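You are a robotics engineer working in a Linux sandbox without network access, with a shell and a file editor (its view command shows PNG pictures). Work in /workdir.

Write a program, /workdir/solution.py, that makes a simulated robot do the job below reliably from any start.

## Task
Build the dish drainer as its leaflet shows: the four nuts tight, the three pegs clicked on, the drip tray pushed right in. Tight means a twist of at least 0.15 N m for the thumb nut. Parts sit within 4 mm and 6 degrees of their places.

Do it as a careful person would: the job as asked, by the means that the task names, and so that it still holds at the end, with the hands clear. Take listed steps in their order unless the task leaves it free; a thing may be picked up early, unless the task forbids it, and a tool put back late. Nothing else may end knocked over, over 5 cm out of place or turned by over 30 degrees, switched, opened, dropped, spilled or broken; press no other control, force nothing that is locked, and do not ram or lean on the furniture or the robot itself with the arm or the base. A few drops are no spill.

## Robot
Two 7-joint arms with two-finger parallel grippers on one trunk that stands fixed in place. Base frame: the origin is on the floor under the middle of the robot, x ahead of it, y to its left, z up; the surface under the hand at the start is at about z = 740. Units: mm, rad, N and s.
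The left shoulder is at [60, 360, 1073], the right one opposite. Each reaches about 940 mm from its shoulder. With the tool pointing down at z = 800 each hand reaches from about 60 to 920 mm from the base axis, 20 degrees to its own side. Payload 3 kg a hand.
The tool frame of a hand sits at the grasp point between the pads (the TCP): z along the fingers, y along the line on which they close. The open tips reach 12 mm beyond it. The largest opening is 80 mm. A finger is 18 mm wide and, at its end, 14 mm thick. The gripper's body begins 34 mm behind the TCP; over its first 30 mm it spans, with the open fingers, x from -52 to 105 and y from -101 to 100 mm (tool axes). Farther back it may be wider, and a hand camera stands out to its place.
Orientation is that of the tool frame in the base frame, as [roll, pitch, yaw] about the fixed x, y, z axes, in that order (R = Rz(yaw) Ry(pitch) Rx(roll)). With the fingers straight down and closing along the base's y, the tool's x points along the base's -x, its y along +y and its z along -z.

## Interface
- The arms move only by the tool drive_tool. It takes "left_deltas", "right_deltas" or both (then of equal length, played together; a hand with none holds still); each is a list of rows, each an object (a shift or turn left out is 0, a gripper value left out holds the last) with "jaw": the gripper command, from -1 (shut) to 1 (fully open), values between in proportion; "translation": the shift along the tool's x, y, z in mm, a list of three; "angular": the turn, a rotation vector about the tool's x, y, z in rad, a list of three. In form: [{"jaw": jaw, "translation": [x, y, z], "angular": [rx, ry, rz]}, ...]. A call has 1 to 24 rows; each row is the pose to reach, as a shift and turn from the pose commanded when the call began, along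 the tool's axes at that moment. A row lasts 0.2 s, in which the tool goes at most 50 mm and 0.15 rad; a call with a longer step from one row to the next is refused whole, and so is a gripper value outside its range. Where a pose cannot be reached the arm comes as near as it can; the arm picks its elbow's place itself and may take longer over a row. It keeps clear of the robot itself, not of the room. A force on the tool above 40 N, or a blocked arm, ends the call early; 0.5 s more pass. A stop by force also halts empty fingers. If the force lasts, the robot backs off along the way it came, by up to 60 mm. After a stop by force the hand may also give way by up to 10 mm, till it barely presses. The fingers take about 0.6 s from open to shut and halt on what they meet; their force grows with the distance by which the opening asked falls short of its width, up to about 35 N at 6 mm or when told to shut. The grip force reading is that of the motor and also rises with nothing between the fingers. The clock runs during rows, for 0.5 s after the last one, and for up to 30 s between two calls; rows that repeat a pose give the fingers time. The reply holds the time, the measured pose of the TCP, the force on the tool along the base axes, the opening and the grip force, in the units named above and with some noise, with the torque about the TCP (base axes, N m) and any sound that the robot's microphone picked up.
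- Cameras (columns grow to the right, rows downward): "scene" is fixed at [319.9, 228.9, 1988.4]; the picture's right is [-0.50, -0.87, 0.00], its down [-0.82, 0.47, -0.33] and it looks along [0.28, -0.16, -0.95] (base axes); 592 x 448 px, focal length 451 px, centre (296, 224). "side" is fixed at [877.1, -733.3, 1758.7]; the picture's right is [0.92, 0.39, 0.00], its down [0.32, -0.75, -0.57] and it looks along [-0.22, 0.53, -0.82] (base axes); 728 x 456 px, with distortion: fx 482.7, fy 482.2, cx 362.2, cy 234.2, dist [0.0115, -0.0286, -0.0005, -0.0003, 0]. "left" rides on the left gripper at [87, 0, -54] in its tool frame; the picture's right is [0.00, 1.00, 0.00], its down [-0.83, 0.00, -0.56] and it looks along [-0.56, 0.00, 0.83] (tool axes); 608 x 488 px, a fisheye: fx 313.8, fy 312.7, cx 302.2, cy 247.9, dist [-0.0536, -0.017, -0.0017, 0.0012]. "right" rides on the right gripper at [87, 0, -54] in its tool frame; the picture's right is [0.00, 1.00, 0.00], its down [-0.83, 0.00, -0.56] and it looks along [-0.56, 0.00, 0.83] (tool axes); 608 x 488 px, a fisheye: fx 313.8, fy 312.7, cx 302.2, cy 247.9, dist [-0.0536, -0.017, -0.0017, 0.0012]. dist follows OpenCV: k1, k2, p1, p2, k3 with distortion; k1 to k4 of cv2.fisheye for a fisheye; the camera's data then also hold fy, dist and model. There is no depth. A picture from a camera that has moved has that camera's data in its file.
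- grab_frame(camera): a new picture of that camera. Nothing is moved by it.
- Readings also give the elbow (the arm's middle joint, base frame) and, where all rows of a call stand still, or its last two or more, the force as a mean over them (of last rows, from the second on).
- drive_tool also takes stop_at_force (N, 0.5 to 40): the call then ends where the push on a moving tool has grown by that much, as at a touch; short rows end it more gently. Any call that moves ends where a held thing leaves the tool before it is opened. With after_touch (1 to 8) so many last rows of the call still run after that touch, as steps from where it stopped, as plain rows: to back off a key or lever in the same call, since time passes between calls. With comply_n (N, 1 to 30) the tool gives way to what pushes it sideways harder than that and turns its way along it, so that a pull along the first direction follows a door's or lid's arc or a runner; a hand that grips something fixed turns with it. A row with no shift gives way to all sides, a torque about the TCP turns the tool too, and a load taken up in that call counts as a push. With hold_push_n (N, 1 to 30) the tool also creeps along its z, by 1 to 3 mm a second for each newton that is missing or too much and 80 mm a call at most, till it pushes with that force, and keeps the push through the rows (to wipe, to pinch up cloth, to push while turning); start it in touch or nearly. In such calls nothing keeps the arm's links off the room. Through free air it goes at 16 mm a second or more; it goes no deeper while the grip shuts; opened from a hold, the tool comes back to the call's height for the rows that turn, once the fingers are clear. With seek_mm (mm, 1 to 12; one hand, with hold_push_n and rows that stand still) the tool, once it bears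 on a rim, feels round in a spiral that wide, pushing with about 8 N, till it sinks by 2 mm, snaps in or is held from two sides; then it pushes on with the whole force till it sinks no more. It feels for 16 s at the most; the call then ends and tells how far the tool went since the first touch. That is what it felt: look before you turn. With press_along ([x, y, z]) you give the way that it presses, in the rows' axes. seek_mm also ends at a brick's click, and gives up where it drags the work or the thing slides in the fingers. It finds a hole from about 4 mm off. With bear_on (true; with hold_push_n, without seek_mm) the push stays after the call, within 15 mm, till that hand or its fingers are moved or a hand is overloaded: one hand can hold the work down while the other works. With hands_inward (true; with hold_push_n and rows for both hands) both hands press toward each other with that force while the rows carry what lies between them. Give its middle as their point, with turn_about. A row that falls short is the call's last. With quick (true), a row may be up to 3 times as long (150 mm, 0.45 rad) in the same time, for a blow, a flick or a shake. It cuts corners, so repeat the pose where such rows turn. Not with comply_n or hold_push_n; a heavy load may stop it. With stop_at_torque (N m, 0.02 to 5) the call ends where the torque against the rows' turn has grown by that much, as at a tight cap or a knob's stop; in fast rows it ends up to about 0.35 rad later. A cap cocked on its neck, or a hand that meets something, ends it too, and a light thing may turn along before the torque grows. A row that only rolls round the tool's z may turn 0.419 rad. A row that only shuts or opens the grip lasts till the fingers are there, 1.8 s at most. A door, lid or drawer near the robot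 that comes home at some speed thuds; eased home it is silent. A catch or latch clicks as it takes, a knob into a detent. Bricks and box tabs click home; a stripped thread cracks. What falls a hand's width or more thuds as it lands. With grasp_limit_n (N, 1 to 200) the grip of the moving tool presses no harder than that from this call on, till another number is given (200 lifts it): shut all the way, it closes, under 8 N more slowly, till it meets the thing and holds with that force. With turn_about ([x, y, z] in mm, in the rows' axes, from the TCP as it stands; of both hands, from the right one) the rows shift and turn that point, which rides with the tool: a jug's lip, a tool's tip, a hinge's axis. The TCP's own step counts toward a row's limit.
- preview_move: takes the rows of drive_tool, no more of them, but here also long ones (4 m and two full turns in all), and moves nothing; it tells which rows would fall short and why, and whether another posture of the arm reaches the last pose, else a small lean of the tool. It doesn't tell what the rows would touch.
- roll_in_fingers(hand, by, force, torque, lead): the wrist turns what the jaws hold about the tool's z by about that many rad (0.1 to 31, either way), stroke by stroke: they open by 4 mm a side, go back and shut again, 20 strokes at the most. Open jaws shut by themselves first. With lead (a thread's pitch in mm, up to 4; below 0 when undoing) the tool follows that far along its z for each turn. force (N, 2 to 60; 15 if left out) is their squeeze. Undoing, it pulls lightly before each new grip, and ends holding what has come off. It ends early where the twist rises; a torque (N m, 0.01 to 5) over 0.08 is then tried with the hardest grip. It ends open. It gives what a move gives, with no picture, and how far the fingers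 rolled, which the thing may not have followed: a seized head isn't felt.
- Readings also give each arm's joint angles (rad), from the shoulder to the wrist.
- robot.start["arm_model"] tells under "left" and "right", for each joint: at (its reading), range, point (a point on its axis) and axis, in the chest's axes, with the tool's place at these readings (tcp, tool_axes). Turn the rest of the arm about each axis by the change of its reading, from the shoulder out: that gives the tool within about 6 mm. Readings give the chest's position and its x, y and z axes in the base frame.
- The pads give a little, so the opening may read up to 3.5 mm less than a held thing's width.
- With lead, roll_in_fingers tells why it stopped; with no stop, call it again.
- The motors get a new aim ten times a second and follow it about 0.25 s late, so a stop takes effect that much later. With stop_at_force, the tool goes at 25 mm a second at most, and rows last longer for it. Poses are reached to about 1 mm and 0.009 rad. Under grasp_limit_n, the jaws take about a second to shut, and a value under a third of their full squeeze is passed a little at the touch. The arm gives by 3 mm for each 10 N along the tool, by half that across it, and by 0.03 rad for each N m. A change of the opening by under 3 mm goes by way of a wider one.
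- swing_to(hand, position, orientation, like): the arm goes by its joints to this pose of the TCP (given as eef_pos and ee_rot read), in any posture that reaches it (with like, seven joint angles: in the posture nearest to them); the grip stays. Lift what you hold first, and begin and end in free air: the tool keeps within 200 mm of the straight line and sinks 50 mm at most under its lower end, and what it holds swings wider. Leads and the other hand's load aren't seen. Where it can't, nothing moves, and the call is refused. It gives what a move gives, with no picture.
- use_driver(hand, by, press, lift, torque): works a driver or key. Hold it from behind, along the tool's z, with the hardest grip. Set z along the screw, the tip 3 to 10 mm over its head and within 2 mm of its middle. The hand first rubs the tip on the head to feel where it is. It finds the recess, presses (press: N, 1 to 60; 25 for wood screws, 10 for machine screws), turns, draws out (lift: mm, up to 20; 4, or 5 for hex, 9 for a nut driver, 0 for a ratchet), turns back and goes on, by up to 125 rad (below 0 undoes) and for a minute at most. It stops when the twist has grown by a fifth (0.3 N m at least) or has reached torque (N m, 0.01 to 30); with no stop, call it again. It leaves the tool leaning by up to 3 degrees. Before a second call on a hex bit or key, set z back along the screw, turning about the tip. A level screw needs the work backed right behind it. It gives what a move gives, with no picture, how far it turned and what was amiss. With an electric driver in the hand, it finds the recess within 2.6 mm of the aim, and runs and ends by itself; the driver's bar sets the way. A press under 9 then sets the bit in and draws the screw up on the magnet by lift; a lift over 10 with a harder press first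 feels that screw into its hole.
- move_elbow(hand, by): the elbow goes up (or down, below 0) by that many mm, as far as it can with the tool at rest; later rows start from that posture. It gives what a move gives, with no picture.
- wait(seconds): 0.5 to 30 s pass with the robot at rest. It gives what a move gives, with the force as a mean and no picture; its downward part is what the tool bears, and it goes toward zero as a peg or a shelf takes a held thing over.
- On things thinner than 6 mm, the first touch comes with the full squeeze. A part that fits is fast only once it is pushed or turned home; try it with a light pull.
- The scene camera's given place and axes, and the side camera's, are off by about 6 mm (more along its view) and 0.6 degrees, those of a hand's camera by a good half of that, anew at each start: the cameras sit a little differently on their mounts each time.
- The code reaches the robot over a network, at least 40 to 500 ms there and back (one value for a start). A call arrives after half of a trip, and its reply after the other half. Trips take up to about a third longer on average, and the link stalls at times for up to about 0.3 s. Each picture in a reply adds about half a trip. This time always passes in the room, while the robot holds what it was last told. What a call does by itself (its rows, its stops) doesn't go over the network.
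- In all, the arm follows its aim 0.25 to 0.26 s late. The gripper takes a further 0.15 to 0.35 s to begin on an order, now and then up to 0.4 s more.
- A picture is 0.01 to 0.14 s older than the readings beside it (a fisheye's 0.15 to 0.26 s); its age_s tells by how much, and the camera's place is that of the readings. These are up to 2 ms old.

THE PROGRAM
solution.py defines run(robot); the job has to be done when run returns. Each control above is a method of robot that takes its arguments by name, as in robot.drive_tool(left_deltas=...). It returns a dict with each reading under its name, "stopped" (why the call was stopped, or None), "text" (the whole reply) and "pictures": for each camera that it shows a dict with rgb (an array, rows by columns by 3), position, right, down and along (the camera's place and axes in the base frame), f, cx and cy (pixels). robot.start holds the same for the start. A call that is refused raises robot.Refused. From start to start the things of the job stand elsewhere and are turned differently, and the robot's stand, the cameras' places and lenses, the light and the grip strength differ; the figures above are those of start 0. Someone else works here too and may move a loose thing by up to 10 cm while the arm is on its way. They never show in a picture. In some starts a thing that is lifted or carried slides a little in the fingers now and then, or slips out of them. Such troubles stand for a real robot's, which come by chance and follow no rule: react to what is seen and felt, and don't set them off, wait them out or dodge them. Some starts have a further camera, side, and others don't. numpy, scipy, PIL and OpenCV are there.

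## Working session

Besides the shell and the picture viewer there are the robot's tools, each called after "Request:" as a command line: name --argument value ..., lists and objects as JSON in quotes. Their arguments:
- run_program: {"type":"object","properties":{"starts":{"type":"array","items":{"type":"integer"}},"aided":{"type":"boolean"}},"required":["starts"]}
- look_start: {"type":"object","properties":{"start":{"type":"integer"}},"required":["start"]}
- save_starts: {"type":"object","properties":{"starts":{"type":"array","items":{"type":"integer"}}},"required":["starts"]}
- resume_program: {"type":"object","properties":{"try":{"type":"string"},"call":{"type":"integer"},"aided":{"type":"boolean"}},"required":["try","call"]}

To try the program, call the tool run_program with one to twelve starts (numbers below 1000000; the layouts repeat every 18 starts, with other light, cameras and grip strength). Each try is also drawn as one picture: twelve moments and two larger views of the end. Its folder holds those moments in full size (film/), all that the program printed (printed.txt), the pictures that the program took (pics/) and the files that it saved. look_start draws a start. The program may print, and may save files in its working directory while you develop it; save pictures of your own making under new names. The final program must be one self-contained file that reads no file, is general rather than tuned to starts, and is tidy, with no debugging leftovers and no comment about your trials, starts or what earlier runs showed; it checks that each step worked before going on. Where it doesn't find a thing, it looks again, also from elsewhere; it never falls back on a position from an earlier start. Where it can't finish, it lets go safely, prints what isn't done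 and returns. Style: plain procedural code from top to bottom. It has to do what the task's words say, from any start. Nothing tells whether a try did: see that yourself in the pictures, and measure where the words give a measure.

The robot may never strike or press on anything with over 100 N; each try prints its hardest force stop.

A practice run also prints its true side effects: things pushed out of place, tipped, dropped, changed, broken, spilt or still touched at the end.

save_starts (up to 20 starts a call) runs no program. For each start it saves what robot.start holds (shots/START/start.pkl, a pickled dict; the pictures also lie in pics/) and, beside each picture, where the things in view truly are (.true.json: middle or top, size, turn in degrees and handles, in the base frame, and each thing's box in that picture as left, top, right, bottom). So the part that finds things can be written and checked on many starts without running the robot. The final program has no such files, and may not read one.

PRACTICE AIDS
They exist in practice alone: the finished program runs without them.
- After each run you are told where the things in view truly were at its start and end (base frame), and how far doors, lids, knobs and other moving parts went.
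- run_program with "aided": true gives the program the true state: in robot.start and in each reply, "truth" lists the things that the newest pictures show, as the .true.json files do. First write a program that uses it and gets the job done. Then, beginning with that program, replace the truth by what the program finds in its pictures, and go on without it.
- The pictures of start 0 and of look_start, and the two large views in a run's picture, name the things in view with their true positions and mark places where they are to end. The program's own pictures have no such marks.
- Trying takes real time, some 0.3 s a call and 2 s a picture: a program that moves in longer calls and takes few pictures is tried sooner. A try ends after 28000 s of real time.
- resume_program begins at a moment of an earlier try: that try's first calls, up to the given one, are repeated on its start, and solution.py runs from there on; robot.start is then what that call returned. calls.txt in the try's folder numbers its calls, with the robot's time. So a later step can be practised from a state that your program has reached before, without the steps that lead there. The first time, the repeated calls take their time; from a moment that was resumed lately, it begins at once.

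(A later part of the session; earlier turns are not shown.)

```bash
cd /workdir && cat src/a_head.py src/b_shapes.py src/c_arm.py
```

```text
"""Builds the dish drainer in the order of its leaflet: frame, tray, cup, posts, basket, nuts, pegs.

Poses are 4 x 4 matrices in the base frame (mm).  Every part is found by fitting its outline to
the pictures of the hand cameras, and is looked at again before it is gripped, in the fingers, and
in its place.
"""
import cv2
import numpy as np
from scipy.spatial import ConvexHull
from scipy.spatial.distance import cdist
from scipy.spatial.transform import Rotation

SIDE = {'right': -1, 'left': 1}
STRETCHED_ELBOW = 0.7  # rad; with less bend the arm is at the end of its reach
ARM_FOOT = 110.0  # kept free round the axis of an arm's foot
BOARD = 8.0  # the thickness of the boards on which the parts are laid out
CEILING = 1075.0  # over the table the tool stays below this, clear of anything that hangs there
PARKED = np.array([330.0, 430.0, 1130.0])  # where the idle hand waits, on its own side
CELL = 3.0  # the table's maps have cells of this size
GRID = np.stack(np.meshgrid(np.arange(180, 1080, CELL), np.arange(-750, 750, CELL), indexing='ij'), -1)

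S = {}  # what is known in this run: readings, camera corrections, the poses of the things


class Trouble(Exception):
    """A step that could not be done."""


# ---------------------------------------------------------------- geometry

def unit(v):
    return np.asarray(v, float) / np.linalg.norm(v)


def shift(x=0.0, y=0.0, z=0.0):
    T = np.eye(4)
    T[:3, 3] = x, y, z
    return T


def turn(x=0.0, y=0.0, z=0.0):
    """The turn by this rotation vector, in degrees."""
    T = np.eye(4)
    T[:3, :3] = Rotation.from_rotvec([x, y, z], degrees=True).as_matrix()
    return T


def framed(origin, axes):
    T = shift(*origin)
    T[:3, :3] = np.transpose(axes)
    return T


def inv(T):
    return np.linalg.inv(T)


def apply(T, points):
    return np.asarray(points, float) @ T[:3, :3].T + T[:3, 3]


def spot(T):
    return T[:3, 3].copy()


def placed(T, point):
    """The orientation of T at another point."""
    T = T.copy()
    T[:3, 3] = point
    return T


def raised(T, height):
    return shift(z=height) @ T


def rotvec(T):
    return Rotation.from_matrix(T[:3, :3]).as_rotvec()


def heading(T):
    return np.degrees(np.arctan2(T[1, 0] - T[0, 1], T[0, 0] + T[1, 1]))


def lean(T):
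    return np.degrees(np.arccos(np.clip(T[2, 2], -1, 1)))


def wrap(angle, period=360):
    return (angle + period / 2) % period - period / 2


def apart(A, B):
    """How far two poses are from each other, in mm and degrees."""
    return np.linalg.norm(spot(A) - spot(B)), np.degrees(np.linalg.norm(rotvec(inv(A) @ B)))


def between(A, B, share):
    return placed(A @ turn(*np.degrees(rotvec(inv(A) @ B)) * share), spot(A) + (spot(B) - spot(A)) * share)


def pointing(yaw, pitch=0.0, roll=0.0):
    """A tool orientation: down, its camera behind it as seen along yaw, its tip pitched forward."""
    return turn(z=yaw) @ turn(y=-pitch) @ turn(x=roll) @ np.diag([-1.0, 1.0, -1.0, 1.0])


# ---------------------------------------------------------------- the parts, as lists of convex pieces
# The drainer's axes: x toward the cup holder, y from the front (tray handle, pegs) to the back.

def rod(a, b, radius, end_radius=None):
    a, b = np.array(a, float), np.array(b, float)
    sides = 8 if radius < 2.8 else 24
    w = unit(b - a)
    u = unit(np.cross(w, [0, 0, 1] if abs(w[2]) < 0.9 else [0, 1, 0]))
    angle = np.arange(sides)[:, None] * 2 * np.pi / sides
    ring = (np.cos(angle) * u + np.sin(angle) * np.cross(w, u)) * 2 / (1 + np.cos(np.pi / sides))
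    return np.vstack([a + radius * ring, b + (end_radius or radius) * ring])


def wire(points, radius):
    return [rod(a, b, radius) for a, b in zip(points, points[1:])]


def lathe(*profile):
    """The convex body through these (radius, height) pairs."""
    return np.vstack([rod((0, 0, z0), (0, 0, z1), r0, r1) for (r0, z0), (r1, z1) in zip(profile, profile[1:])])


def block(x0, x1, y0, y1, z0, z1):
    return np.array([[x, y, z] for x in (x0, x1) for y in (y0, y1) for z in (z0, z1)], float)


def rounded(half_x, half_y, z):
    return np.array([[sx * (half_x - 8 + 8 * np.cos(a)), sy * (half_y - 8 + 8 * np.sin(a)), z]
                     for sx in (-1, 1) for sy in (-1, 1) for a in np.linspace(0, np.pi / 2, 5)])


def wire_basket(rim):
    pieces = []
    for s in (-1, 1):
        pieces += [rod((-130, s * 85, rim), (130, s * 85, rim), 2.5), rod((s * 140, -75, rim), (s * 140, 75, rim), 2.5)]
        pieces += wire([(-140, s * 40, rim), (-118, s * 40, rim - 28), (118, s * 40, rim - 28), (140, s * 40, rim)], 1.2)
    for x in np.linspace(-118, 118, 15):
        pieces += wire([(x, -85, rim), (x, -81.2, rim - 28), (x, -76, rim - 31), (x, 76, rim - 31),
                        (x, 81.2, rim - 28), (x, 85, rim)], 1.2)
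    return pieces


def frame_pieces():
    pieces = [rod((x, y, 0), (x, y, LEG_TOP), 12) for x, y in CORNERS] + wire_basket(FRAME_RIM)
    pieces += wire([(140, -47, FRAME_RIM), (206.5, -47, FRAME_RIM), (206.5, 47, FRAME_RIM), (140, 47, FRAME_RIM)], 2.25)
    for s in (-1, 1):
        pieces += wire([(140, s * 25, FRAME_RIM), (140, s * 25, 14.5), (206.5, s * 25, 14.5), (206.5, s * 25, FRAME_RIM)], 1.8)
        pieces.append(block(s * 122.5, s * 127, -75, 75, 4, 15))
    return pieces + [block(-130, 130, 86.4, 90.8, 4, 15)]


def basket_pieces():
    pieces = [rod((x, y, BASKET_RIM - 3), (x, y, BASKET_RIM + 3), 11.6) for x, y in CORNERS] + wire_basket(BASKET_RIM)
    for x, y in PINS:
        pieces += [block(x - 7.5, x + 7.5, -112.8, -84, 30.1, TAB_TOP), rod((x, y, TAB_TOP), (x, y, PIN_TOP), 3)]
    return pieces


CORNERS = [(-140, 85), (140, 85), (-140, -85), (140, -85)]
PINS = [(-75, -105.3), (0, -105.3), (75, -105.3)]
LEG_TOP, FRAME_RIM, SOCKET_FLOOR = 72.0, 66.2, 30.0
BASKET_RIM, TAB_TOP, PIN_TOP = 32.4, 34.2, 52.0
SHOULDER, STUD_TOP = 150.0, 167.0

SHAPES = {
    'frame': frame_pieces(),
    'basket': basket_pieces(),
    'tray': [np.vstack([rounded(121, 85, 15), rounded(121, 85, 0)]), block(-25, 25, -116.8, -110.8, 0, 23),
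             block(-25, 25, -111, -80, 0, 3)],
    'cup': [np.vstack([rounded(28.1, 42, 99.5), rounded(26, 40, 3.5)])],
    'post': [block(-6, 6, -6, 6, 0, SHOULDER), rod((0, 0, SHOULDER), (0, 0, STUD_TOP), 2.9)],
    'peg': [lathe((10.7, 0), (10.7, 20), (6.7, 30.3)), lathe((6.7, 30.3), (6, 57), (3.4, 61.7))],
    'nut': [lathe((12.8, 0), (12.8, 15.2), (10, 18.8))],
    'holder': [lathe((12, 0), (12, 30))],
}
MIDDLE = {kind: np.array([0, 0, np.vstack(pieces)[:, 2].max() / 2]) for kind, pieces in SHAPES.items()}
NUMBER = {'frame': 1, 'basket': 1, 'tray': 1, 'cup': 1, 'post': 4, 'peg': 3, 'nut': 4}
SYMMETRY = {'frame': 1, 'basket': 1, 'tray': 1, 'cup': 2, 'post': 4, 'peg': 24, 'nut': 24}

# Where the parts belong: nuts and pegs in the basket's axes, the others in the frame's.
SEATS = {
    'tray': [shift()],
    'cup': [shift(173.3, 0, 16.5)],
    'post': [shift(x, y, SOCKET_FLOOR) for x, y in CORNERS],
    'basket': [shift(z=SOCKET_FLOOR + SHOULDER - BASKET_RIM + 2.5)],
    'nut': [shift(x, y, BASKET_RIM + 3.5) for x, y in CORNERS],
    'peg': [shift(x, y, TAB_TOP + 1) for x, y in PINS],
}
# How far above its seat a part first meets what guides it, and how far it may stay there once it is guided.
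ENTRY = {'frame': 40, 'tray': 5, 'cup': 52, 'post': 42, 'basket': 17, 'nut': 11, 'peg': 17}
GUIDED = {'cup': 20, 'post': 20, 'basket': 3, 'nut': 8.5, 'peg': 14}

# ---------------------------------------------------------------- what an arm can reach and what it would touch

def forward(hand, q):
    """The tool poses for these rows of joint angles, with a point and the axis of each joint."""
    arm, start = S['robot'].start['arm_model'][hand], S['robot'].start
    point, axis = np.array(arm['point']), np.array(arm['axis'])
    twist = np.zeros((7, 4, 4))
    twist[:, :3, :3], twist[:, :3, 3] = np.cross(np.eye(3), axis[:, None]), np.cross(point, axis)
    angle = (q - arm['at']).T[:, :, None, None]
    links = np.eye(4) + np.sin(angle) * twist[:, None] + (1 - np.cos(angle)) * (twist @ twist)[:, None]
    T = framed(start['chest position'], start['chest axes'])
    for k in range(7):
        T = links[k] = T @ links[k]
    points = np.einsum('knij,kj->nki', links[..., :3, :3], point) + links[..., :3, 3].transpose(1, 0, 2)
    return T @ framed(arm['tcp'], arm['tool_axes']), points, np.einsum('knij,kj->nki', links[..., :3, :3], axis)


def postures(hand, goals):
    """The joint angles, elbow up, for these tool poses, and how much play (rad) the arm has left in each."""
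    goals = np.asarray(goals)
    low, high = np.transpose(S['robot'].start['arm_model'][hand]['range'])
    low[3] = STRETCHED_ELBOW
    q = np.tile([0, 0.2, 0, 2.0, 0, 1.0, 0], (len(goals), 1))
    centre = (low[6] + high[6]) / 2
    for step in range(16):
        T, points, axes = forward(hand, q)
        error = np.hstack([(goals[:, :3, 3] - T[:, :3, 3]) / 300,
                           Rotation.from_matrix(goals[:, :3, :3] @ T[:, :3, :3].transpose(0, 2, 1)).as_rotvec()])
        if step == 0:
            out = goals[:, :3, 3] - points[:, 0]
            q[:, 0] = np.arctan2(out[:, 1], out[:, 0]) * axes[:, 0, 2]
            q[:, 6] = (error[:, 5] - q[:, 0] * axes[:, 0, 2]) * axes[:, 6, 2]
            continue
        J = np.concatenate([np.cross(axes, T[:, None, :3, 3] - points) / 300, axes], 2)
        relief = (np.maximum(low + 0.5 - q, 0) - np.maximum(q - high + 0.5, 0)) * 0.6 * (6 < step < 13)
        rest = error[..., None] - J.transpose(0, 2, 1) @ relief[..., None]
        change = relief + (J @ np.linalg.solve(J.transpose(0, 2, 1) @ J + 0.001 * np.eye(6), rest))[..., 0]
        q += change / np.maximum(1, np.abs(change).max(1, keepdims=True) / 0.35)
        q[:, 6] = centre + wrap(q[:, 6] - centre, 2 * np.pi)
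    swivel = np.abs(np.sin(q[:, 1]) * np.sin(q[:, 2]))
    play = np.minimum(np.minimum(q - low, high - q).min(1), 0.55 - swivel)
    return q, play - 30 * np.linalg.norm(error, axis=1)


def shoulder(hand):
    return forward(hand, np.zeros((1, 7)))[1][0, 0]


def cloud(kind):
    """Points all over a part, in its own axes."""
    if kind not in S['clouds']:
        points = []
        for piece in SHAPES[kind]:
            faces = piece[ConvexHull(piece).simplices]
            steps = np.linspace(0, 1, int(np.linalg.norm(np.ptp(piece, axis=0)) / 5) + 2)[:, None, None, None]
            points.append((faces + steps * (np.roll(faces, 1, axis=1) - faces)).reshape(-1, 3))
        points = np.vstack(points)
        S['clouds'][kind] = points[np.unique(np.round(points / 5), axis=0, return_index=True)[1]]
    return S['clouds'][kind]


def points_of(things):
    return np.vstack([np.zeros((0, 3))] + [apply(thing['pose'], cloud(thing['kind'])) for thing in things])


def middle(thing):
    return apply(thing['pose'], MIDDLE[thing['kind']])


def on_map(name, points):
    """The values of one of the table's maps under these points."""
    cells = np.clip(np.round((points[..., :2] - GRID[0, 0]) / CELL).astype(int), 0, np.array(GRID.shape[:2]) - 1)
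    return S[name][cells[..., 0], cells[..., 1]]


def ground(points, margin=0):
    """The height of the table, or of a board that is within the margin, under these points."""
    return S['table'] + BOARD * (on_map('off_boards', points) < margin)


def hand_boxes(width):
    """The fingers (the first four) and the body of a hand as (x0, x1, y0, y1, z0, z1) in the tool's axes."""
    y = width / 2
    return np.array([(-9, 9, y, y + 15, -7, 12), (-9, 9, -y - 15, -y, -7, 12),
                     (-11, 11, y + 5, y + 25, -34, -7), (-11, 11, -y - 25, -y - 5, -34, -7),
                     (-21, 21, -102, 102, -50, -34), (-32, 32, -102, 102, -100, -50), (-52, -20, -25, 25, -76, -40),
                     (75, 110, -22, 22, -80, -44), (20, 100, -15, 15, -110, -65), (-50, 50, -50, 50, -265, -100)], float)


def gap_to_boxes(points, boxes):
    outside = np.maximum(np.maximum(boxes[:, None, ::2] - points, points - boxes[:, None, 1::2]), 0)
    return np.sqrt(np.einsum('bpk,bpk->bp', outside, outside).min(initial=1e6))


def trial(hand, poses, width, things, load=None):
    """For each tool pose: the play left to the arm, the least gap that the arm and its load keep to
    these things, the table, its own foot and the idle hand, and how far the hand sticks out of the room known to be free."""
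    q, play = postures(hand, poses)
    joints = forward(hand, q)[1]
    points, boxes, home = points_of(things), hand_boxes(width), shoulder(hand)
    body = np.vstack([block(*box) for box in boxes[4:]])
    tips = np.vstack([block(*box) for box in boxes[:2]])
    gap, out = np.zeros(len(q)), np.zeros(len(q))
    for k in np.flatnonzero(play > -0.2):
        T = poses[k]
        own, corners, ends = apply(inv(T), points), apply(T, body), apply(T, tips)
        forearm = joints[k, 5] + np.outer([0, 0.25, 0.5], joints[k, 3] - joints[k, 5])
        gaps = [gap_to_boxes(own[(np.abs(own - [20, 0, -120]) < [140, 140, 180]).all(1)], boxes),
                cdist(forearm, points).min(initial=1e3) - 70, forearm[:, 2].min() - 70 - S['table'],
                (corners[:, 2] - ground(corners, 20)).min(), 5 * (ends[:, 2] - ground(ends, -8)).min(),
                np.linalg.norm((corners - home)[:, :2], axis=1).min() - ARM_FOOT,
                np.linalg.norm(joints[k, 5, :2] - PARKED[:2] * [1, -SIDE[hand]]) - 240]
        if load:
            bounds = np.stack([cloud(load['kind']).min(0), cloud(load['kind']).max(0)], 1).ravel()
            gaps.append(gap_to_boxes(apply(load['grip'], own), bounds[None]))
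            corners = np.vstack([corners, apply(T @ inv(load['grip']), block(*bounds))])
        gap[k], out[k] = min(gaps), on_map('off_room', corners).max()
    return play, gap, out


def effort(hand, poses, width, things, load=None):
    """For each tool pose, how awkward it is to work there: 0 if easy, infinite if it can't be done."""
    play, gap, out = trial(hand, poses, width, things, load)
    cost = 6 * np.maximum(0.35 - play, 0) + 3 * np.maximum(1 - gap / 20, 0) ** 2 + out / 20
    return np.where((play > 0.05) & (gap > 2), cost, np.inf)
```

```bash
cd /workdir && cat src/c_see.py src/d_move.py
```

```text
# ---------------------------------------------------------------- cameras

def eye(pic):
    """Where the camera is, and its axes as rows, with the correction found for its mount."""
    fix = S['mount'][pic['hand']]
    return pic['position'] + fix[:3] @ pic['axes'], cv2.Rodrigues(-fix[3:])[0] @ pic['axes']


def lens(pic, q):
    """The pixels of points given in the camera's axes."""
    r = np.hypot(q[..., 0], q[..., 1]) + 1e-9
    theta = np.minimum(np.arctan2(r, q[..., 2]), 1.45)
    scale = theta * np.polyval([*pic['dist'][::-1], 1], theta * theta) / r
    return np.stack([q[..., 0] * scale * pic['f'] + pic['cx'], q[..., 1] * scale * pic['fy'] + pic['cy']], -1)


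def project(pic, points):
    centre, axes = eye(pic)
    return lens(pic, (points - centre) @ axes.T)


def sample(image, pixels):
    flat = np.asarray(pixels, np.float32).reshape(-1, 2)
    grid = np.vstack([flat, np.zeros((1000 - len(flat) % 1000, 2), np.float32)]).reshape(-1, 1000, 2)
    values = cv2.remap(image, grid, None, cv2.INTER_LINEAR)
    return values.reshape(-1, *image.shape[2:])[:len(flat)].reshape(*pixels.shape[:-1], *image.shape[2:])


def outline(pic, pieces, T, gap=3.0):
    """Points along the silhouette of each piece (in the part's axes), their pixels and outward
    normals, the piece that each belongs to, and the mask of all pieces."""
    own = np.vstack(pieces)
    rays = apply(T, own) - eye(pic)[0]
    rays /= np.linalg.norm(rays, axis=1)[:, None]
    starts = np.cumsum([0] + [len(piece) for piece in pieces])
    ahead = np.add.reduceat(rays, starts[:-1])
    ahead /= np.linalg.norm(ahead, axis=1)[:, None]
    across = np.cross(ahead, [0.6, 0.8, 0.001])
    across /= np.linalg.norm(across, axis=1)[:, None]
    owner = np.repeat(np.arange(len(pieces)), np.diff(starts))
    depth = np.maximum((rays * ahead[owner]).sum(1), 0.02)
    flat = np.stack([(rays * axis[owner]).sum(1) / depth for axis in (across, np.cross(ahead, across))], 1)
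    flat = (flat * 1000).astype(np.float32)
    hulls = [cv2.convexHull(flat[a:b], returnPoints=False)[:, 0] + a for a, b in zip(starts, starts[1:])]
    first = np.concatenate(hulls)
    second = np.concatenate([np.append(hull[1:], hull[0]) for hull in hulls])
    length = np.linalg.norm(rays[first] - rays[second], axis=1) * pic['f']
    count = np.maximum(1, np.round(length / gap)).astype(int)
    edge = np.repeat(np.arange(len(first)), count)
    nth = np.arange(len(edge)) - np.repeat(np.cumsum(count) - count, count)
    step = ((own[second] - own[first]) / count[:, None])[edge]
    points = own[first[edge]] + (nth[:, None] + 0.5) * step
    pixels, corners = project(pic, apply(T, points)), project(pic, apply(T, points - step / 2))
    along = (pixels - corners) / (np.linalg.norm(pixels - corners, axis=1)[:, None] + 1e-12)
    piece = owner[first[edge]]
    mask = np.zeros(pic['rgb'].shape[:2], np.uint8)
    for polygon in np.split(np.round(corners * 16).astype(np.int32), np.flatnonzero(np.diff(piece)) + 1):
        cv2.fillPoly(mask, [polygon], 255, cv2.LINE_8, 4)
    return {'point': points, 'pixel': pixels, 'normal': np.stack([along[:, 1], -along[:, 0]], 1),
            'piece': piece, 'weight': (length / count / gap)[edge]}, mask


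def finger_pieces(width):
    pieces = []
    for s in (-1, 1):
        y = width / 2
        pieces += [block(-9, 9, s * y, s * (y + 15), -7, 12.5),
                   np.vstack([block(-9, 9, s * (y + 8), s * (y + 15), -7, -6), block(-11, 11, s * (y + 12), s * (y + 27), -36, -21)])]
    return pieces


def picture(hand):
    """A picture of this hand's camera, with the tool's pose and the part of it that shows the room."""
    return prepared(hand, S['robot'].grab_frame(camera=hand)['pictures'][hand], S['reading'])


def prepared(hand, pic, reading):
    u, _, vt = np.linalg.svd(np.array([pic['right'], pic['down'], pic['along']], float))
    pic = dict(pic, hand=hand, axes=u @ vt, tool=tool(hand, reading), width=reading[hand + '_gripper_width'])
    smooth = cv2.GaussianBlur(pic['rgb'].astype(np.float32), (0, 0), 0.6)
    red, green, blue = cv2.split(smooth)
    light = smooth.max(2)
    level = max(np.percentile(light[60:-110, 100:-100], 80), 30)
    pic['dark'] = 1 - light / level
    pic['teal'] = ((green + blue) / 2 - red) / level
    pic['blue'] = np.log((blue + 5) / (red + 5))
    pic['any'] = smooth / level
    free = np.zeros(light.shape, np.uint8)
    cv2.circle(free, (round(pic['cx']), round(pic['cy'])), round(0.98 * pic['f']), 255, -1)
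    free[outline(pic, finger_pieces(pic['width']) + [block(-20, 20, -102, 102, -45, -33)], pic['tool'], 8)[1] > 0] = 0
    free[round(pic['cy'] + 0.66 * pic['f']):] = 0
    margin = 2 if S['calibrated'] else 16
    pic['free'] = cv2.erode(free, np.ones((2 * margin + 1,) * 2, np.uint8), borderValue=0)
    return pic


def unhidden(pics, subject):
    """The pictures without the places where another thing stands in front of this one."""
    result = []
    for pic in pics:
        camera, hidden = eye(pic)[0], np.zeros_like(pic['free'])
        for thing in S['things']:
            nearer = np.linalg.norm(middle(thing) - camera) < np.linalg.norm(middle(subject) - camera)
            if thing is not subject and nearer and shows(pic, points_of([thing])).any():
                hidden |= outline(pic, SHAPES[thing['kind']], thing['pose'], 8)[1]
        result.append(dict(pic, free=pic['free'] & ~cv2.dilate(hidden, np.ones((5, 5), np.uint8))))
    return result


def shows(pic, points):
    return sample(pic['free'], project(pic, points)) > 250


# ---------------------------------------------------------------- fitting a part's outline to pictures

COLOUR = {'frame': ('dark', 0.05), 'basket': ('dark', 0.05), 'nut': ('dark', 0.05), 'cup': ('teal', 0.03),
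          'peg': ('teal', 0.03), 'tray': ('blue', 0.02), 'post': ('any', 0.05)}
ON_TABLE, LEVEL, ANY_WAY = (0, 1, 5), (0, 1, 2, 5), (0, 1, 2, 3, 4, 5)


def edges(image, pixels, normals, reach):
    """How far along each normal the nearest strong fall of the image lies, and how steep it is."""
    offsets = np.arange(-reach - 1, reach + 1.01, 0.5)
    line = pixels[:, None] + offsets[None, :, None] * normals[:, None]
    side = (normals[:, ::-1] * [-1, 1])[:, None]
    profile = sum(sample(image, line + s * side) for s in (-1, 0, 1)) / 3
    fall = profile[:, :-2] - profile[:, 2:]
    if fall.ndim == 3:
        fall = np.linalg.norm(fall, axis=2)
    inner = fall[:, 1:-1]
    score = inner * (inner >= fall[:, :-2]) * (inner > fall[:, 2:]) * np.exp(-0.8 * (offsets[2:-2] / reach) ** 2)
    best, row = score.argmax(1), np.arange(len(pixels))
    a, b, c = fall[row, best], fall[row, best + 1], fall[row, best + 2]
    vertex = np.clip(0.25 * (a - c) / np.minimum(a - 2 * b + c, -1e-6), -0.25, 0.25)
    return offsets[best + 2] + vertex, b * (score.max(1) > 0)


def matches(pic, kind, T, reach, pieces=None):
    """The visible outline points of a part, with the edge that each finds in the picture."""
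    line, mask = outline(pic, SHAPES[kind], T)
    clear = sample(pic['free'], line['pixel']) > 250
    for gap in (2.0, 3.5):
        clear &= sample(mask, line['pixel'] + gap * line['normal']) < 30
    if pieces is not None:
        clear &= np.isin(line['piece'], pieces)
    line = {key: value[clear] for key, value in line.items()}
    colour, least = COLOUR[kind]
    offset, steep = edges(pic[colour], line['pixel'], line['normal'], reach) if clear.any() else (np.zeros(0),) * 2
    return dict(line, offset=offset, found=steep > least)


def agreement(pics, kind, T):
    """The share of a part's visible outline that the pictures show in that very place."""
    lines = [matches(pic, kind, T, 2.5) for pic in pics]
    good = sum(line['weight'] @ (line['found'] & (np.abs(line['offset']) < 1.3)) for line in lines)
    return good / max(sum(line['weight'].sum() for line in lines), 12)


def fit(pics, kind, T, free=ANY_WAY, reaches=(4, 2.5, 2), pieces=None, mounts=(), stiffness=0.0):
    """Moves a part along and about the free base axes until its outline lies on the pictures' edges.
    The camera mounts of the hands named are corrected with it."""
    T = T.copy()
    size = 7 + 6 * len(mounts)
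    active = list(free) + list(range(6, size))
    moved = np.zeros(size)
    for reach in reaches:
        pivot = apply(T, MIDDLE[kind])
        rows, errors, weights = [], [], []
        for pic in pics:
            line = matches(pic, kind, T, reach, pieces)
            line = {key: value[line['found']] for key, value in line.items()}
            centre, axes = eye(pic)
            world = apply(T, line['point'])
            q = (world - centre) @ axes.T
            slope = np.stack([((lens(pic, q + 0.01 * e) - line['pixel']) * line['normal']).sum(1) * 100 for e in np.eye(3)], 1)
            row = np.zeros((len(q), size))
            row[:, :3], row[:, 3:6], row[:, 6] = slope @ axes, np.cross(world - pivot, slope @ axes), 1
            if pic['hand'] in mounts:
                k = 7 + 6 * mounts.index(pic['hand'])
                row[:, k:k + 3], row[:, k + 3:k + 6] = -slope, -np.cross(q, slope)
            rows.append(row[:, active])
            errors.append(line['offset'])
            weights.append(line['weight'])
        J, error, weight = np.vstack(rows), np.concatenate(errors), np.concatenate(weights)
        if len(error) < 10:
            break
        damping = np.array([0.01] * 3 + [10] * 3 + [5] + ([0.1] * 3 + [2e4] * 3) * len(mounts))[active]
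        spring = stiffness * np.array([1] * 3 + [2500] * 3 + [0] * (size - 6))[active]
        x = np.zeros(len(active))
        for scale in reach * np.array([1, 0.6, 0.4, 0.3, 0.25, 0.25]):
            w = weight / (1 + ((error - J @ x) / scale) ** 2)
            x = np.linalg.solve(J.T @ (w[:, None] * J) + np.diag(damping + spring), J.T @ (w * error) - spring * moved[active])
        step = np.zeros(size)
        step[active] = x
        moved += step
        T = shift(*pivot + step[:3]) @ turn(*np.degrees(step[3:6])) @ shift(*-pivot) @ T
        for k, hand in enumerate(mounts):
            S['mount'][hand] = S['mount'][hand] + step[7 + 6 * k:13 + 6 * k]
    return T


# ---------------------------------------------------------------- moving the hands

CAMERA = np.array([86.5, 0.0, -53.7])
GAZE = np.array([-0.562, 0.0, 0.827])


def tool(hand, reading=None):
    reading = reading or S['reading']
    T = shift(*reading[hand + '_eef_pos'])
    T[:3, :3] = Rotation.from_euler('xyz', reading[hand + '_ee_rot']).as_matrix()
    return T


def force(hand):
    return np.array(S['reading'].get(hand + '_mean force') or S['reading'][hand + '_wrist_force'])


def opening(hand):
    return S['reading'][hand + '_gripper_width']


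def others(*excepted):
    return [thing for thing in S['things'] if not any(thing is other for other in excepted)]


def aim(hand):
    """The pose last commanded, unless the arm has ended up elsewhere."""
    far, angle = apart(S['aim'][hand], tool(hand))
    return S['aim'][hand] if far < 1.8 and angle < 0.8 else tool(hand)


def call(name, **arguments):
    """Runs one of the robot's controls and keeps track of what the hands hold.  Tells why it stopped, or None."""
    try:
        S['reading'] = getattr(S['robot'], name)(**arguments)
    except S['robot'].Refused as refusal:
        raise Trouble('a move was refused: %s' % refusal)
    stopped, load = S['reading']['stopped'], S['load']
    if load:
        load['pose'] = tool(S['hand']) @ inv(load['grip'])
        if opening(S['hand']) < load['style']['narrow'] / 3:
            S['load'], load['lost'] = None, True
            raise Trouble('the %s slipped out of the fingers' % load['kind'])
    return stopped


def drive(hand, poses, width=None, **options):
    """One call of drive_tool through these poses.  Tells why it stopped, or None."""
    start = aim(hand)
    rows, last = [], np.zeros(3)
    for T in poses:
        angular = rotvec(inv(start) @ T)
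        if angular @ last < 0 and np.linalg.norm(last) > 2:
            angular -= 2 * np.pi * unit(angular)
        rows.append({'translation': spot(inv(start) @ T).tolist(), 'angular': angular.tolist()})
        last = angular
    if width is not None:
        rows = [dict(row, jaw=float(np.clip(width / 40 - 1, -1, 1))) for row in rows]
    stopped = call('drive_tool', **{hand + '_deltas': rows}, **options)
    S['aim'][hand] = tool(hand) if stopped or 'hold_push_n' in options or 'comply_n' in options else poses[-1]
    return stopped


def follow(hand, poses, width=None, **options):
    """Drives through any number of poses.  Tells why it stopped, or None."""
    for k in range(0, len(poses), 24):
        stopped = drive(hand, poses[k:k + 24], width, **options)
        if stopped:
            return stopped
    return None


def move(hand, *goals, stride=45.0, swing=8.0, width=None, rest=0, **options):
    """Goes in straight lines through the goals.  Tells why it stopped, or None."""
    poses = [T for a, b in zip((aim(hand),) + goals, goals) for T in resampled([a, b], stride, swing, True)]
    return follow(hand, poses + [goals[-1]] * rest, width, **options)


def route(hand, goal):
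    """Tool poses that lead round by the joints to the goal, well over everything in between."""
    start, load = aim(hand), S['load']
    q = np.array([S['reading'][hand + '_joint angles'], postures(hand, [goal])[0][0]])
    count = int(max(apart(start, goal)[0] / 25, np.abs(q[1] - q[0]).max() / 0.12)) + 4
    share = np.linspace(0, 1, count + 1)
    poses = forward(hand, q[0] + np.outer(share, q[1] - q[0]))[0]
    poses = [between(start @ inv(poses[0]) @ T, goal @ inv(poses[-1]) @ T, s) for T, s in zip(poses, share)]
    home = shoulder(hand)[:2]
    radius = np.interp(share, [0, 1], [np.linalg.norm(spot(T)[:2] - home) for T in (start, goal)])
    track = np.array([home + r * unit(spot(T)[:2] - home) for T, r in zip(poses, radius)])
    aside = np.outer(np.sin(np.pi * share) ** 0.7, unit((track[-1] - track[0] + 1e-6)[::-1] * [1, -1]))
    height = np.interp(share, [0, 1], [start[2, 3], goal[2, 3]])
    scene = max(opening(hand), 40), others(load), load
    _, gap, out = trial(hand, [start, goal], *scene)
    wanted, allowed = min(25, *gap) - 2, out.max() + 5
    hang = max(12, start[2, 3] - points_of([load])[:, 2].min()) if load else 12
    safe = S['table'] + 135 + hang if apart(start, goal)[0] > 60 else 0
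    best = (np.inf, None)
    for top in sorted(np.arange(height.min(), max(CEILING, height.min()) + 1, 25), key=lambda z: (z < safe, abs(z - safe))):
        for detour in (0, 70, -70, 140, -140):
            path = [placed(T, [*xy, max(z, top)]) for T, xy, z in zip(poses, track + detour * aside, height)]
            path = resampled([start] + path + [goal], 15, 8)
            play, gap, out = trial(hand, path, *scene)
            fault = max(wanted - gap.min(), 0) + 300 * max(0.03 - play[2:-2].min(initial=1), 0)
            if fault == 0 and out.max() <= allowed:
                return path
            if fault < max(wanted - 2, 5):
                best = min(best, (fault + max(out.max() - allowed, 0) / 5, path), key=lambda item: item[0])
    if best[1] is None:
        raise Trouble('there is no free way for the %s hand' % hand)
    return best[1]


def resampled(path, stride, swing, gentle=False):
    """A path as even steps of at most this shift and turn; if gentle, with shorter ones at its ends."""
    length = np.cumsum([0] + [max(np.divide(apart(a, b), (stride, swing))) + 1e-6 for a, b in zip(path, path[1:])])
    count = int(length[-1]) + 1
    speed = np.array([0.25, 0.6] + [1.0] * (count - 1) + [0.6, 0.25]) if gentle and count > 1 else np.ones(count)
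    where = np.interp(np.cumsum(speed) / speed.sum() * length[-1], length, np.arange(len(path)))
    index = np.minimum(where.astype(int), len(path) - 2)
    return [between(path[k], path[k + 1], at - k) for k, at in zip(index, where)]


def travel(hand, goal, width=None):
    """Brings the hand, with what it holds, through free air to the goal; the other one makes room first."""
    if S['hand'] != hand:
        park()
        S['hand'] = hand
    pace = (25, 4.5) if S['load'] and S['load']['kind'] in ('frame', 'basket', 'tray') else (45, 8)
    stopped = follow(hand, resampled([aim(hand)] + route(hand, goal), *pace, True) + [goal], width)
    elbow = forward(hand, postures(hand, [tool(hand)])[0])[1][0, 3]
    if elbow[2] - S['reading'][hand + '_elbow'][2] > 30:
        call('move_elbow', hand=hand, by=float(elbow[2] - S['reading'][hand + '_elbow'][2]))
    if apart(tool(hand), goal)[0] > 8 or apart(tool(hand), goal)[1] > 4:
        raise Trouble('the %s hand did not get to its place (%s)' % (hand, stopped))


def park():
    travel(S['hand'], placed(pointing(0), PARKED * [1, SIDE[S['hand']], 1]))


def settle(hand, goal, point=(0, 0, 0), within=0.6, tries=4):
    """Corrects the arm until this point of the tool is where the goal puts it."""
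    for attempt in range(tries):
        now = tool(hand)
        miss = apply(goal, point) - apply(now, point)
        if apart(now, goal)[1] > 0.8 and attempt < 2:
            target = goal @ inv(now) @ aim(hand)
        elif np.linalg.norm(miss * [1, 1, 0.5]) > within:
            target = shift(*miss * (0.7 if np.linalg.norm(miss) < 1.5 else 1)) @ aim(hand)
        else:
            return
        move(hand, target, stride=10, swing=3, rest=2)


def grip(hand, width, **options):
    drive(hand, [aim(hand)] * 3, width, **options)
    return opening(hand)


def looking(target, distance, yaw, pitch=0.0):
    """The tool pose from which its camera has the target in the middle of the picture."""
    T = pointing(yaw, pitch)
    return placed(T, np.asarray(target, float) - apply(T, CAMERA + distance * GAZE))


def in_sight(camera, target, things):
    """Whether none of these things is near the line from the camera to the target."""
    points = points_of(things) - target
    along = np.clip(points @ unit(camera - target), 25, np.linalg.norm(camera - target))
    return np.linalg.norm(points - np.outer(along, unit(camera - target)), axis=1).min(initial=99) > 14


def hand_for(point):
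    return S['hand'] if S['load'] else 'left' if point[1] > 170 else 'right'


def views(target, distance, subject=None, pitches=(0, 0), hand=None):
    """Pictures of a point, each from a free place on another side of it."""
    hand, load, pics = hand or hand_for(target), S['load'], []
    options = np.array([(distance * far, yaw, tilt) for far in (1, 1.35, 1.8) for yaw in range(0, 360, 20)
                        for tilt in (-25, -12, 0, 12, 25, 38)])
    poses = np.array([looking(target, *option) for option in options])
    q, play = postures(hand, poses)
    usable = np.flatnonzero((play > 0.1) & (poses[:, 2, 3] > S['floor']) & (poses[:, 2, 3] < CEILING))
    base = 4 * np.maximum(0.3 - play, 0) + 1.5 * options[:, 0] / distance
    _, gap, out = trial(hand, poses[usable], 80, others(load), load)
    base[usable] += out / 20 + [2.5 * (not in_sight(apply(T, CAMERA), target, others(load, subject))) for T in poses[usable]]
    usable = usable[gap > 20]
    if not len(usable):
        raise Trouble('the %s hand finds no place to look from' % hand)
    for pitch in pitches:
        cost = base + 0.2 * np.abs(q - S['reading'][hand + '_joint angles']).sum(1) + np.abs(options[:, 2] - pitch) / 25
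        for pic in pics:
            cost += 3 * np.maximum(poses[:, :2, 1] @ pic['tool'][:2, 1], 0) ** 2
        travel(hand, poses[usable[cost[usable].argmin()]], None if load else 80)
        pics.append(picture(hand))
    return pics
```

```bash
cd /workdir && cat src/e_find.py
```

```text
# ---------------------------------------------------------------- finding parts anywhere on the table

SLICES = {'frame': [FRAME_RIM], 'basket': [BASKET_RIM], 'tray': [12], 'cup': [15, 55, 95], 'peg': [12], 'nut': [10],
          'post': range(45, 146, 20)}
DISTANCE = {'frame': 270, 'basket': 260, 'tray': 250, 'cup': 200, 'post': 190, 'peg': 160, 'nut': 140}
LOOKOUTS = [(400, 400, 0, -15), (680, 420, -60, -10), (580, 130, 75, -12), (380, 100, -10, 0)]  # x, y, yaw, pitch
SURE = 0.55  # the share of its outline by which a part counts as seen


def blurred(image, mm):
    return cv2.GaussianBlur(np.asarray(image, np.float32), (0, 0), mm / CELL)


def area(*outlines):
    """A map of the convex hulls of these sets of points."""
    mask = np.zeros(GRID.shape[:2], np.uint8)
    for points in outlines:
        cells = np.round((points[:, :2] - GRID[0, 0]) / CELL).astype(np.int32)
        cv2.fillConvexPoly(mask, cv2.convexHull(cells[:, ::-1].copy()), 1)
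    return mask > 0


def distance_from(mask):
    return cv2.distanceTransform((~mask).astype(np.uint8), cv2.DIST_L2, 5) * CELL


def footprints(things):
    return area(*[points_of([thing]) for thing in things])


def from_above(pic, image, height, aside=0.0):
    """What an image shows at this height (and so far aside), as a map of the table, and how well it sees each cell."""
    out = GRID[::3, ::3] - eye(pic)[0][:2]
    across = out[..., ::-1] * [1, -1] / (np.linalg.norm(out, axis=2, keepdims=True) + 1e-6)
    points = np.dstack([GRID[::3, ::3] + aside * across, np.full(out.shape[:2], height)])
    coarse = np.dstack([project(pic, points), np.sum((points - eye(pic)[0]) ** 2, 2)]).astype(np.float32)
    fine = cv2.warpAffine(coarse, np.eye(2, 3) * 3, GRID.shape[1::-1], borderMode=cv2.BORDER_REPLICATE)
    return sample(image, fine[..., :2]), (sample(pic['free'], fine[..., :2]) > 250) * np.minimum(1e5 / fine[..., 2], 1.5)


def upright_edges(pic):
    """An image of the edges that point at the spot under the camera."""
    out = np.dstack(np.indices(pic['free'].shape)[::-1]) - project(pic, eye(pic)[0] - [0, 0, 100])
    out /= np.linalg.norm(out, axis=2, keepdims=True) + 1e-6
    down, right = np.gradient(cv2.GaussianBlur(pic['any'], (0, 0), 0.7), axis=(0, 1))
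    across = np.linalg.norm(right * out[..., 1:] - down * out[..., :1], axis=2)
    along = np.linalg.norm(right * out[..., :1] + down * out[..., 1:], axis=2)
    return cv2.dilate(np.clip((across - 3 * along) / 0.025, 0, 1).astype(np.float32), np.ones((3, 3)))


def evidence(pic, kind):
    """A map of how much a picture speaks for such a part, and the weight of each cell."""
    heights = S['table'] + BOARD / 2 + np.array(SLICES[kind])
    if kind == 'post':
        image = upright_edges(pic)
        shown, weight = np.moveaxis([[from_above(pic, image, z, aside) for z in heights] for aside in (-7.2, 7.2)], 2, 0)
        return ((shown * weight).sum(1) / (weight.sum(1) + 1e-6)).min(0) - 0.3, weight.mean((0, 1))
    shown, weight = np.moveaxis([from_above(pic, pic[COLOUR[kind][0]], z) for z in heights], 1, 0)
    if kind == 'tray':
        shown = np.clip(shown - S['neutral'][pic['hand']], -0.02, 0.12)
    if kind in ('cup', 'peg'):
        shown = np.log(np.clip(shown, 0.02, 0.2) / 0.02)
    return shown.mean(0), weight.min(0)


def likeness(pics, kind):
    """For each cell of the map, how much it looks like the place of such a part, and at which yaw."""
    shown, weight = np.moveaxis([evidence(pic, kind) for pic in pics], 1, 0)
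    image = np.float32((shown * weight).sum(0) / (weight.sum(0) + (1 if kind == 'post' else 0.01)))
    if kind in ('post', 'cup'):
        return image if kind == 'post' else blurred(image, 25), np.zeros(image.shape)
    size = int(np.abs(cloud(kind)[:, :2]).max() / CELL * 1.2) + 16
    scores, yaws = [], np.arange(0, 360, 4 if SYMMETRY[kind] == 1 else 360)
    for yaw in yaws:
        shape = np.zeros((2 * size + 1,) * 2, np.uint8)
        for piece in SHAPES[kind]:
            if piece[:, 2].min() <= SLICES[kind][0] <= piece[:, 2].max():
                corners = (apply(turn(z=yaw), piece)[:, 1::-1] / CELL + size) * 16
                cv2.fillConvexPoly(shape, cv2.convexHull(corners.astype(np.int32)), 1, cv2.LINE_8, 4)
        kernel = blurred(shape, 2.5) - blurred(shape, 10)
        scores.append(cv2.filter2D(image, -1, kernel / np.abs(kernel).sum()))
    return np.max(scores, 0), yaws[np.argmax(scores, 0)]


def candidates(pics, kind, region):
    """The places in the region that look like such a part and hold no known thing, the likeliest first."""
    score, yaw = likeness(pics, kind)
    score = np.where(region, score, -np.inf)
    while score.max() > -np.inf:
        score[distance_from(footprints(others(S['load']))) < 8] = -np.inf
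        cell = np.unravel_index(score.argmax(), score.shape)
        yield shift(*GRID[cell], ground(GRID[cell])) @ turn(z=yaw[cell])
        score[np.linalg.norm(GRID - GRID[cell], axis=2) < (22 if kind in ('post', 'peg', 'nut') else 50)] = -np.inf


def rests(kind, guess):
    """Ways in which a part may rest about where the guess has it, in groups, the likeliest first."""
    centre = apply(guess, MIDDLE[kind])
    upright = shift(*centre[:2], max(ground(centre), points_of([{'kind': kind, 'pose': guess}])[:, 2].min()))
    yield [guess]
    if SYMMETRY[kind] == 1:
        yield [guess @ turn(z=180)]
        return
    yield [upright @ turn(z=yaw) for yaw in range(0, 360 // SYMMETRY[kind], 30)]
    half = MIDDLE[kind][2]
    for tilt, height in [(90, np.abs(cloud(kind)[:, 0]).max())] + [(30, 13), (180, half)] * (kind == 'nut'):
        yield [raised(upright, height) @ turn(z=yaw) @ turn(y=tilt) @ shift(z=-half) for yaw in range(0, 360, 30 if tilt < 180 else 360)]


def pose_near(pics, kind, guess, enough=0.85):
    """The pose near the guess that fits the pictures best, and the share of its outline that they show."""
    best = (0.0, guess)
    for group in rests(kind, guess):
        for T in group:
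            T = fit(pics, kind, fit(pics, kind, T, (0, 1, 2), (12, 7)), ANY_WAY, (8, 5, 3, 2, 2))
            best = max(best, (agreement(pics, kind, T) - 0.04 * (lean(T) > 45), T), key=lambda item: item[0])
        if best[0] > enough:
            break
    share, T = best
    if kind in ('nut', 'peg') and lean(T) < 6:
        T = fit(pics, kind, shift(*spot(T)), (0, 1, 2))
        for level in S['table'], S['table'] + BOARD:
            if abs(T[2, 3] - level) < 3:
                T = fit(pics, kind, placed(T, [*spot(T)[:2], level]), (0, 1))
    return T, share


def showing(pics, point):
    """The nearest of the pictures that show a point."""
    near = sorted((pic for pic in pics if shows(pic, point)), key=lambda pic: np.linalg.norm(eye(pic)[0] - point))
    return [pic for pic in near[:5] if np.linalg.norm(eye(pic)[0] - point) < 520]


def search(kind, number, pics, region):
    """Finds so many more parts of a kind in a region, with a closer look where the pictures leave a doubt."""
    found, visited = [], []
    for _ in range(4):
        doubts = []
        for guess in candidates(pics, kind, region):
            thing = {'kind': kind, 'pose': guess}
            near = unhidden(showing(pics, middle(thing)), thing)
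            rays = np.array([unit(eye(pic)[0] - middle(thing)) for pic in near]).reshape(-1, 3)
            if (rays @ rays.T).min(initial=1) < 0.88:
                thing['pose'], share = pose_near(near, kind, guess, 0.7)
                if share > SURE and not footprints(others(S['load']))[area(middle(thing)[None])].any():
                    S['things'].append(thing)
                    found.append(thing)
                    if len(found) == number:
                        return found
                    continue
            if all(apart(guess, other)[0] > 30 for other in visited):
                doubts.append(guess)
            if len(doubts) == 2:
                break
        visited += doubts[:1]
        if doubts:
            pics += views(apply(doubts[0], MIDDLE[kind]), 260, pitches=(0, 12))
    raise Trouble('a %s is nowhere to be seen' % kind)


def look_round():
    """Pictures of the whole table, from both hands."""
    pics = []
    for hand, side in SIDE.items():
        for x, y, yaw, pitch in LOOKOUTS:
            T = pointing(side * yaw, pitch)
            travel(hand, placed(T, [x, side * y, 1080] - apply(T, CAMERA)), 80)
            pics.append(picture(hand))
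    return pics


def calibrate(pics):
    """Finds the frame, and from it how the hand cameras really sit on their mounts."""
    thick = [k for k, piece in enumerate(SHAPES['frame']) if len(piece) > 16 or piece[:, 2].min() > FRAME_RIM - 3]
    T = next(candidates(pics, 'frame', np.ones(GRID.shape[:2], bool)))
    T = fit(showing(pics, spot(T)), 'frame', T, ON_TABLE, (12, 8), thick)
    for hand in ('left', 'right'):
        pics += views(apply(T, [20, 0, 40]), DISTANCE['frame'], pitches=(25, 0, -25), hand=hand)
    near = [pic for pic in pics if shows(pic, apply(T, MIDDLE['frame']))]
    T = fit(near, 'frame', T, LEVEL, (12, 8, 6), thick, tuple(SIDE))
    T = fit(near, 'frame', T, LEVEL, (4, 3, 2, 2), None, tuple(SIDE))
    for hand in SIDE:
        if sum(agreement([pic], 'frame', T) > 0.8 for pic in near if pic['hand'] == hand) < 3:
            raise Trouble('the frame is not seen well enough')
    S.update(calibrated=True, table=T[2, 3], frame={'kind': 'frame', 'pose': T})
    S['things'].append(S['frame'])


def map_table(pics):
    """Maps the boards on which the parts are laid out, the table between them, and the free room over it."""
    S['neutral'] = {hand: np.median(np.concatenate([pic['blue'][pic['free'] > 0] for pic in pics if pic['hand'] == hand]))
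                    for hand in SIDE}
    shown, weight = np.moveaxis([from_above(pic, np.float32(pic['blue'] < S['neutral'][pic['hand']] - 0.22), S['table'] + BOARD)
                                 for pic in pics], 1, 0)
    tan = np.uint8((shown * weight).sum(0) > 0.45 * weight.sum(0))
    count, labels = cv2.connectedComponents(cv2.morphologyEx(tan, cv2.MORPH_OPEN, np.ones((7, 7), np.uint8)))
    boards = [cv2.boxPoints(cv2.minAreaRect(np.float32(GRID[labels == k])))
              for k in range(1, count) if (labels == k).sum() * CELL ** 2 > 150 ** 2]
    table = area(np.vstack(boards + [points_of([S['frame']])[:, :2]] * (len(boards) < 2)))
    room = (distance_from(table) < 45) | footprints([S['frame']])
    S['off_boards'] = distance_from(area(*boards)) - distance_from(~area(*boards))
    S['off_table'] = distance_from(table) - distance_from(~table)
    S['off_room'] = distance_from(np.maximum.accumulate(room[::-1])[::-1])


def survey():
    """Finds every part, keeping high up until the tall ones are known."""
    S.update(things=[], floor=S['table'] + 210, calibrated=False, mount={hand: np.zeros(6) for hand in SIDE},
             off_boards=np.full(GRID.shape[:2], 99.0), off_room=np.zeros(GRID.shape[:2]))
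    pics = look_round()
    calibrate(pics)
    map_table(pics)
    for kind in ('basket', 'tray', 'cup', 'post', 'peg', 'nut'):
        search(kind, NUMBER[kind], pics, S['off_table'] < 200)
    S['things'] += [{'kind': 'holder', 'pose': post['pose']} for post in loose('post')]
    S['floor'] = S['table']


def loose(*kinds):
    return [thing for thing in S['things'] if thing['kind'] in kinds and 'seat' not in thing]


def mounted(*kinds):
    return [thing for thing in S['things'] if 'seat' in thing and (thing['kind'] in kinds or not kinds)]


def find_again(thing):
    """Searches for a part that is not where it was: first round that place, then all over the table."""
    last = middle(thing)
    before = S['things'] = others(thing)
    try:
        pics = views(np.append(last[:2], S['table'] + 20), 300, pitches=(0, 0, 0))
        try:
            found = search(thing['kind'], 1, pics, np.linalg.norm(GRID - last[:2], axis=2) < 220)
        except Trouble:
            found = search(thing['kind'], 1, pics + look_round(), S['off_table'] < 200)
        thing['pose'] = found[0]['pose']
        thing.pop('lost', None)
        S['things'] = others(*found)
    finally:
        S['things'].append(thing)


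def locate(thing):
    """Looks closely at a part from two sides and notes its pose.  Gives the pictures."""
    for _ in range(3):
        if thing.get('lost'):
            find_again(thing)
        pics = unhidden(views(middle(thing), DISTANCE[thing['kind']], thing), thing)
        T, share = pose_near(pics, thing['kind'], thing['pose'])
        if share > SURE:
            thing['pose'] = T
            return pics
        thing['lost'] = True
    raise Trouble('the %s is not seen well enough' % thing['kind'])


def follow_drainer(pics):
    """Corrects the pose of the frame and of all that is on it.  Tells whether the pictures show it there."""
    top = (mounted('basket') or [S['frame']])[0]
    pics = unhidden(pics, top)
    T = fit(pics, top['kind'], top['pose'], ON_TABLE, (5, 3, 2, 2), stiffness=0.5)
    if agreement(pics, top['kind'], T) < SURE:
        return False
    change = T @ inv(top['pose'])
    for thing in [S['frame']] + mounted():
        thing['pose'] = change @ thing['pose']
    return True


def locate_drainer():
    """Looks at the frame with all that is on it, and searches for it if it has been moved."""
    frame = S['frame']
    for _ in range(3):
        pics = views(apply(frame['pose'], [20, 0, 110 if mounted('basket') else 40]), DISTANCE['frame'], frame)
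        if follow_drainer(pics):
            return pics
        parts, before = mounted(), frame['pose']
        S['things'] = others(*parts)
        try:
            find_again(frame)
        finally:
            S['things'] += parts
        frame['pose'] = shift(*spot(frame['pose'])[:2], S['table']) @ turn(z=heading(frame['pose']))
        for thing in parts:
            thing['pose'] = frame['pose'] @ inv(before) @ thing['pose']
    raise Trouble('the frame is not seen well enough')
```

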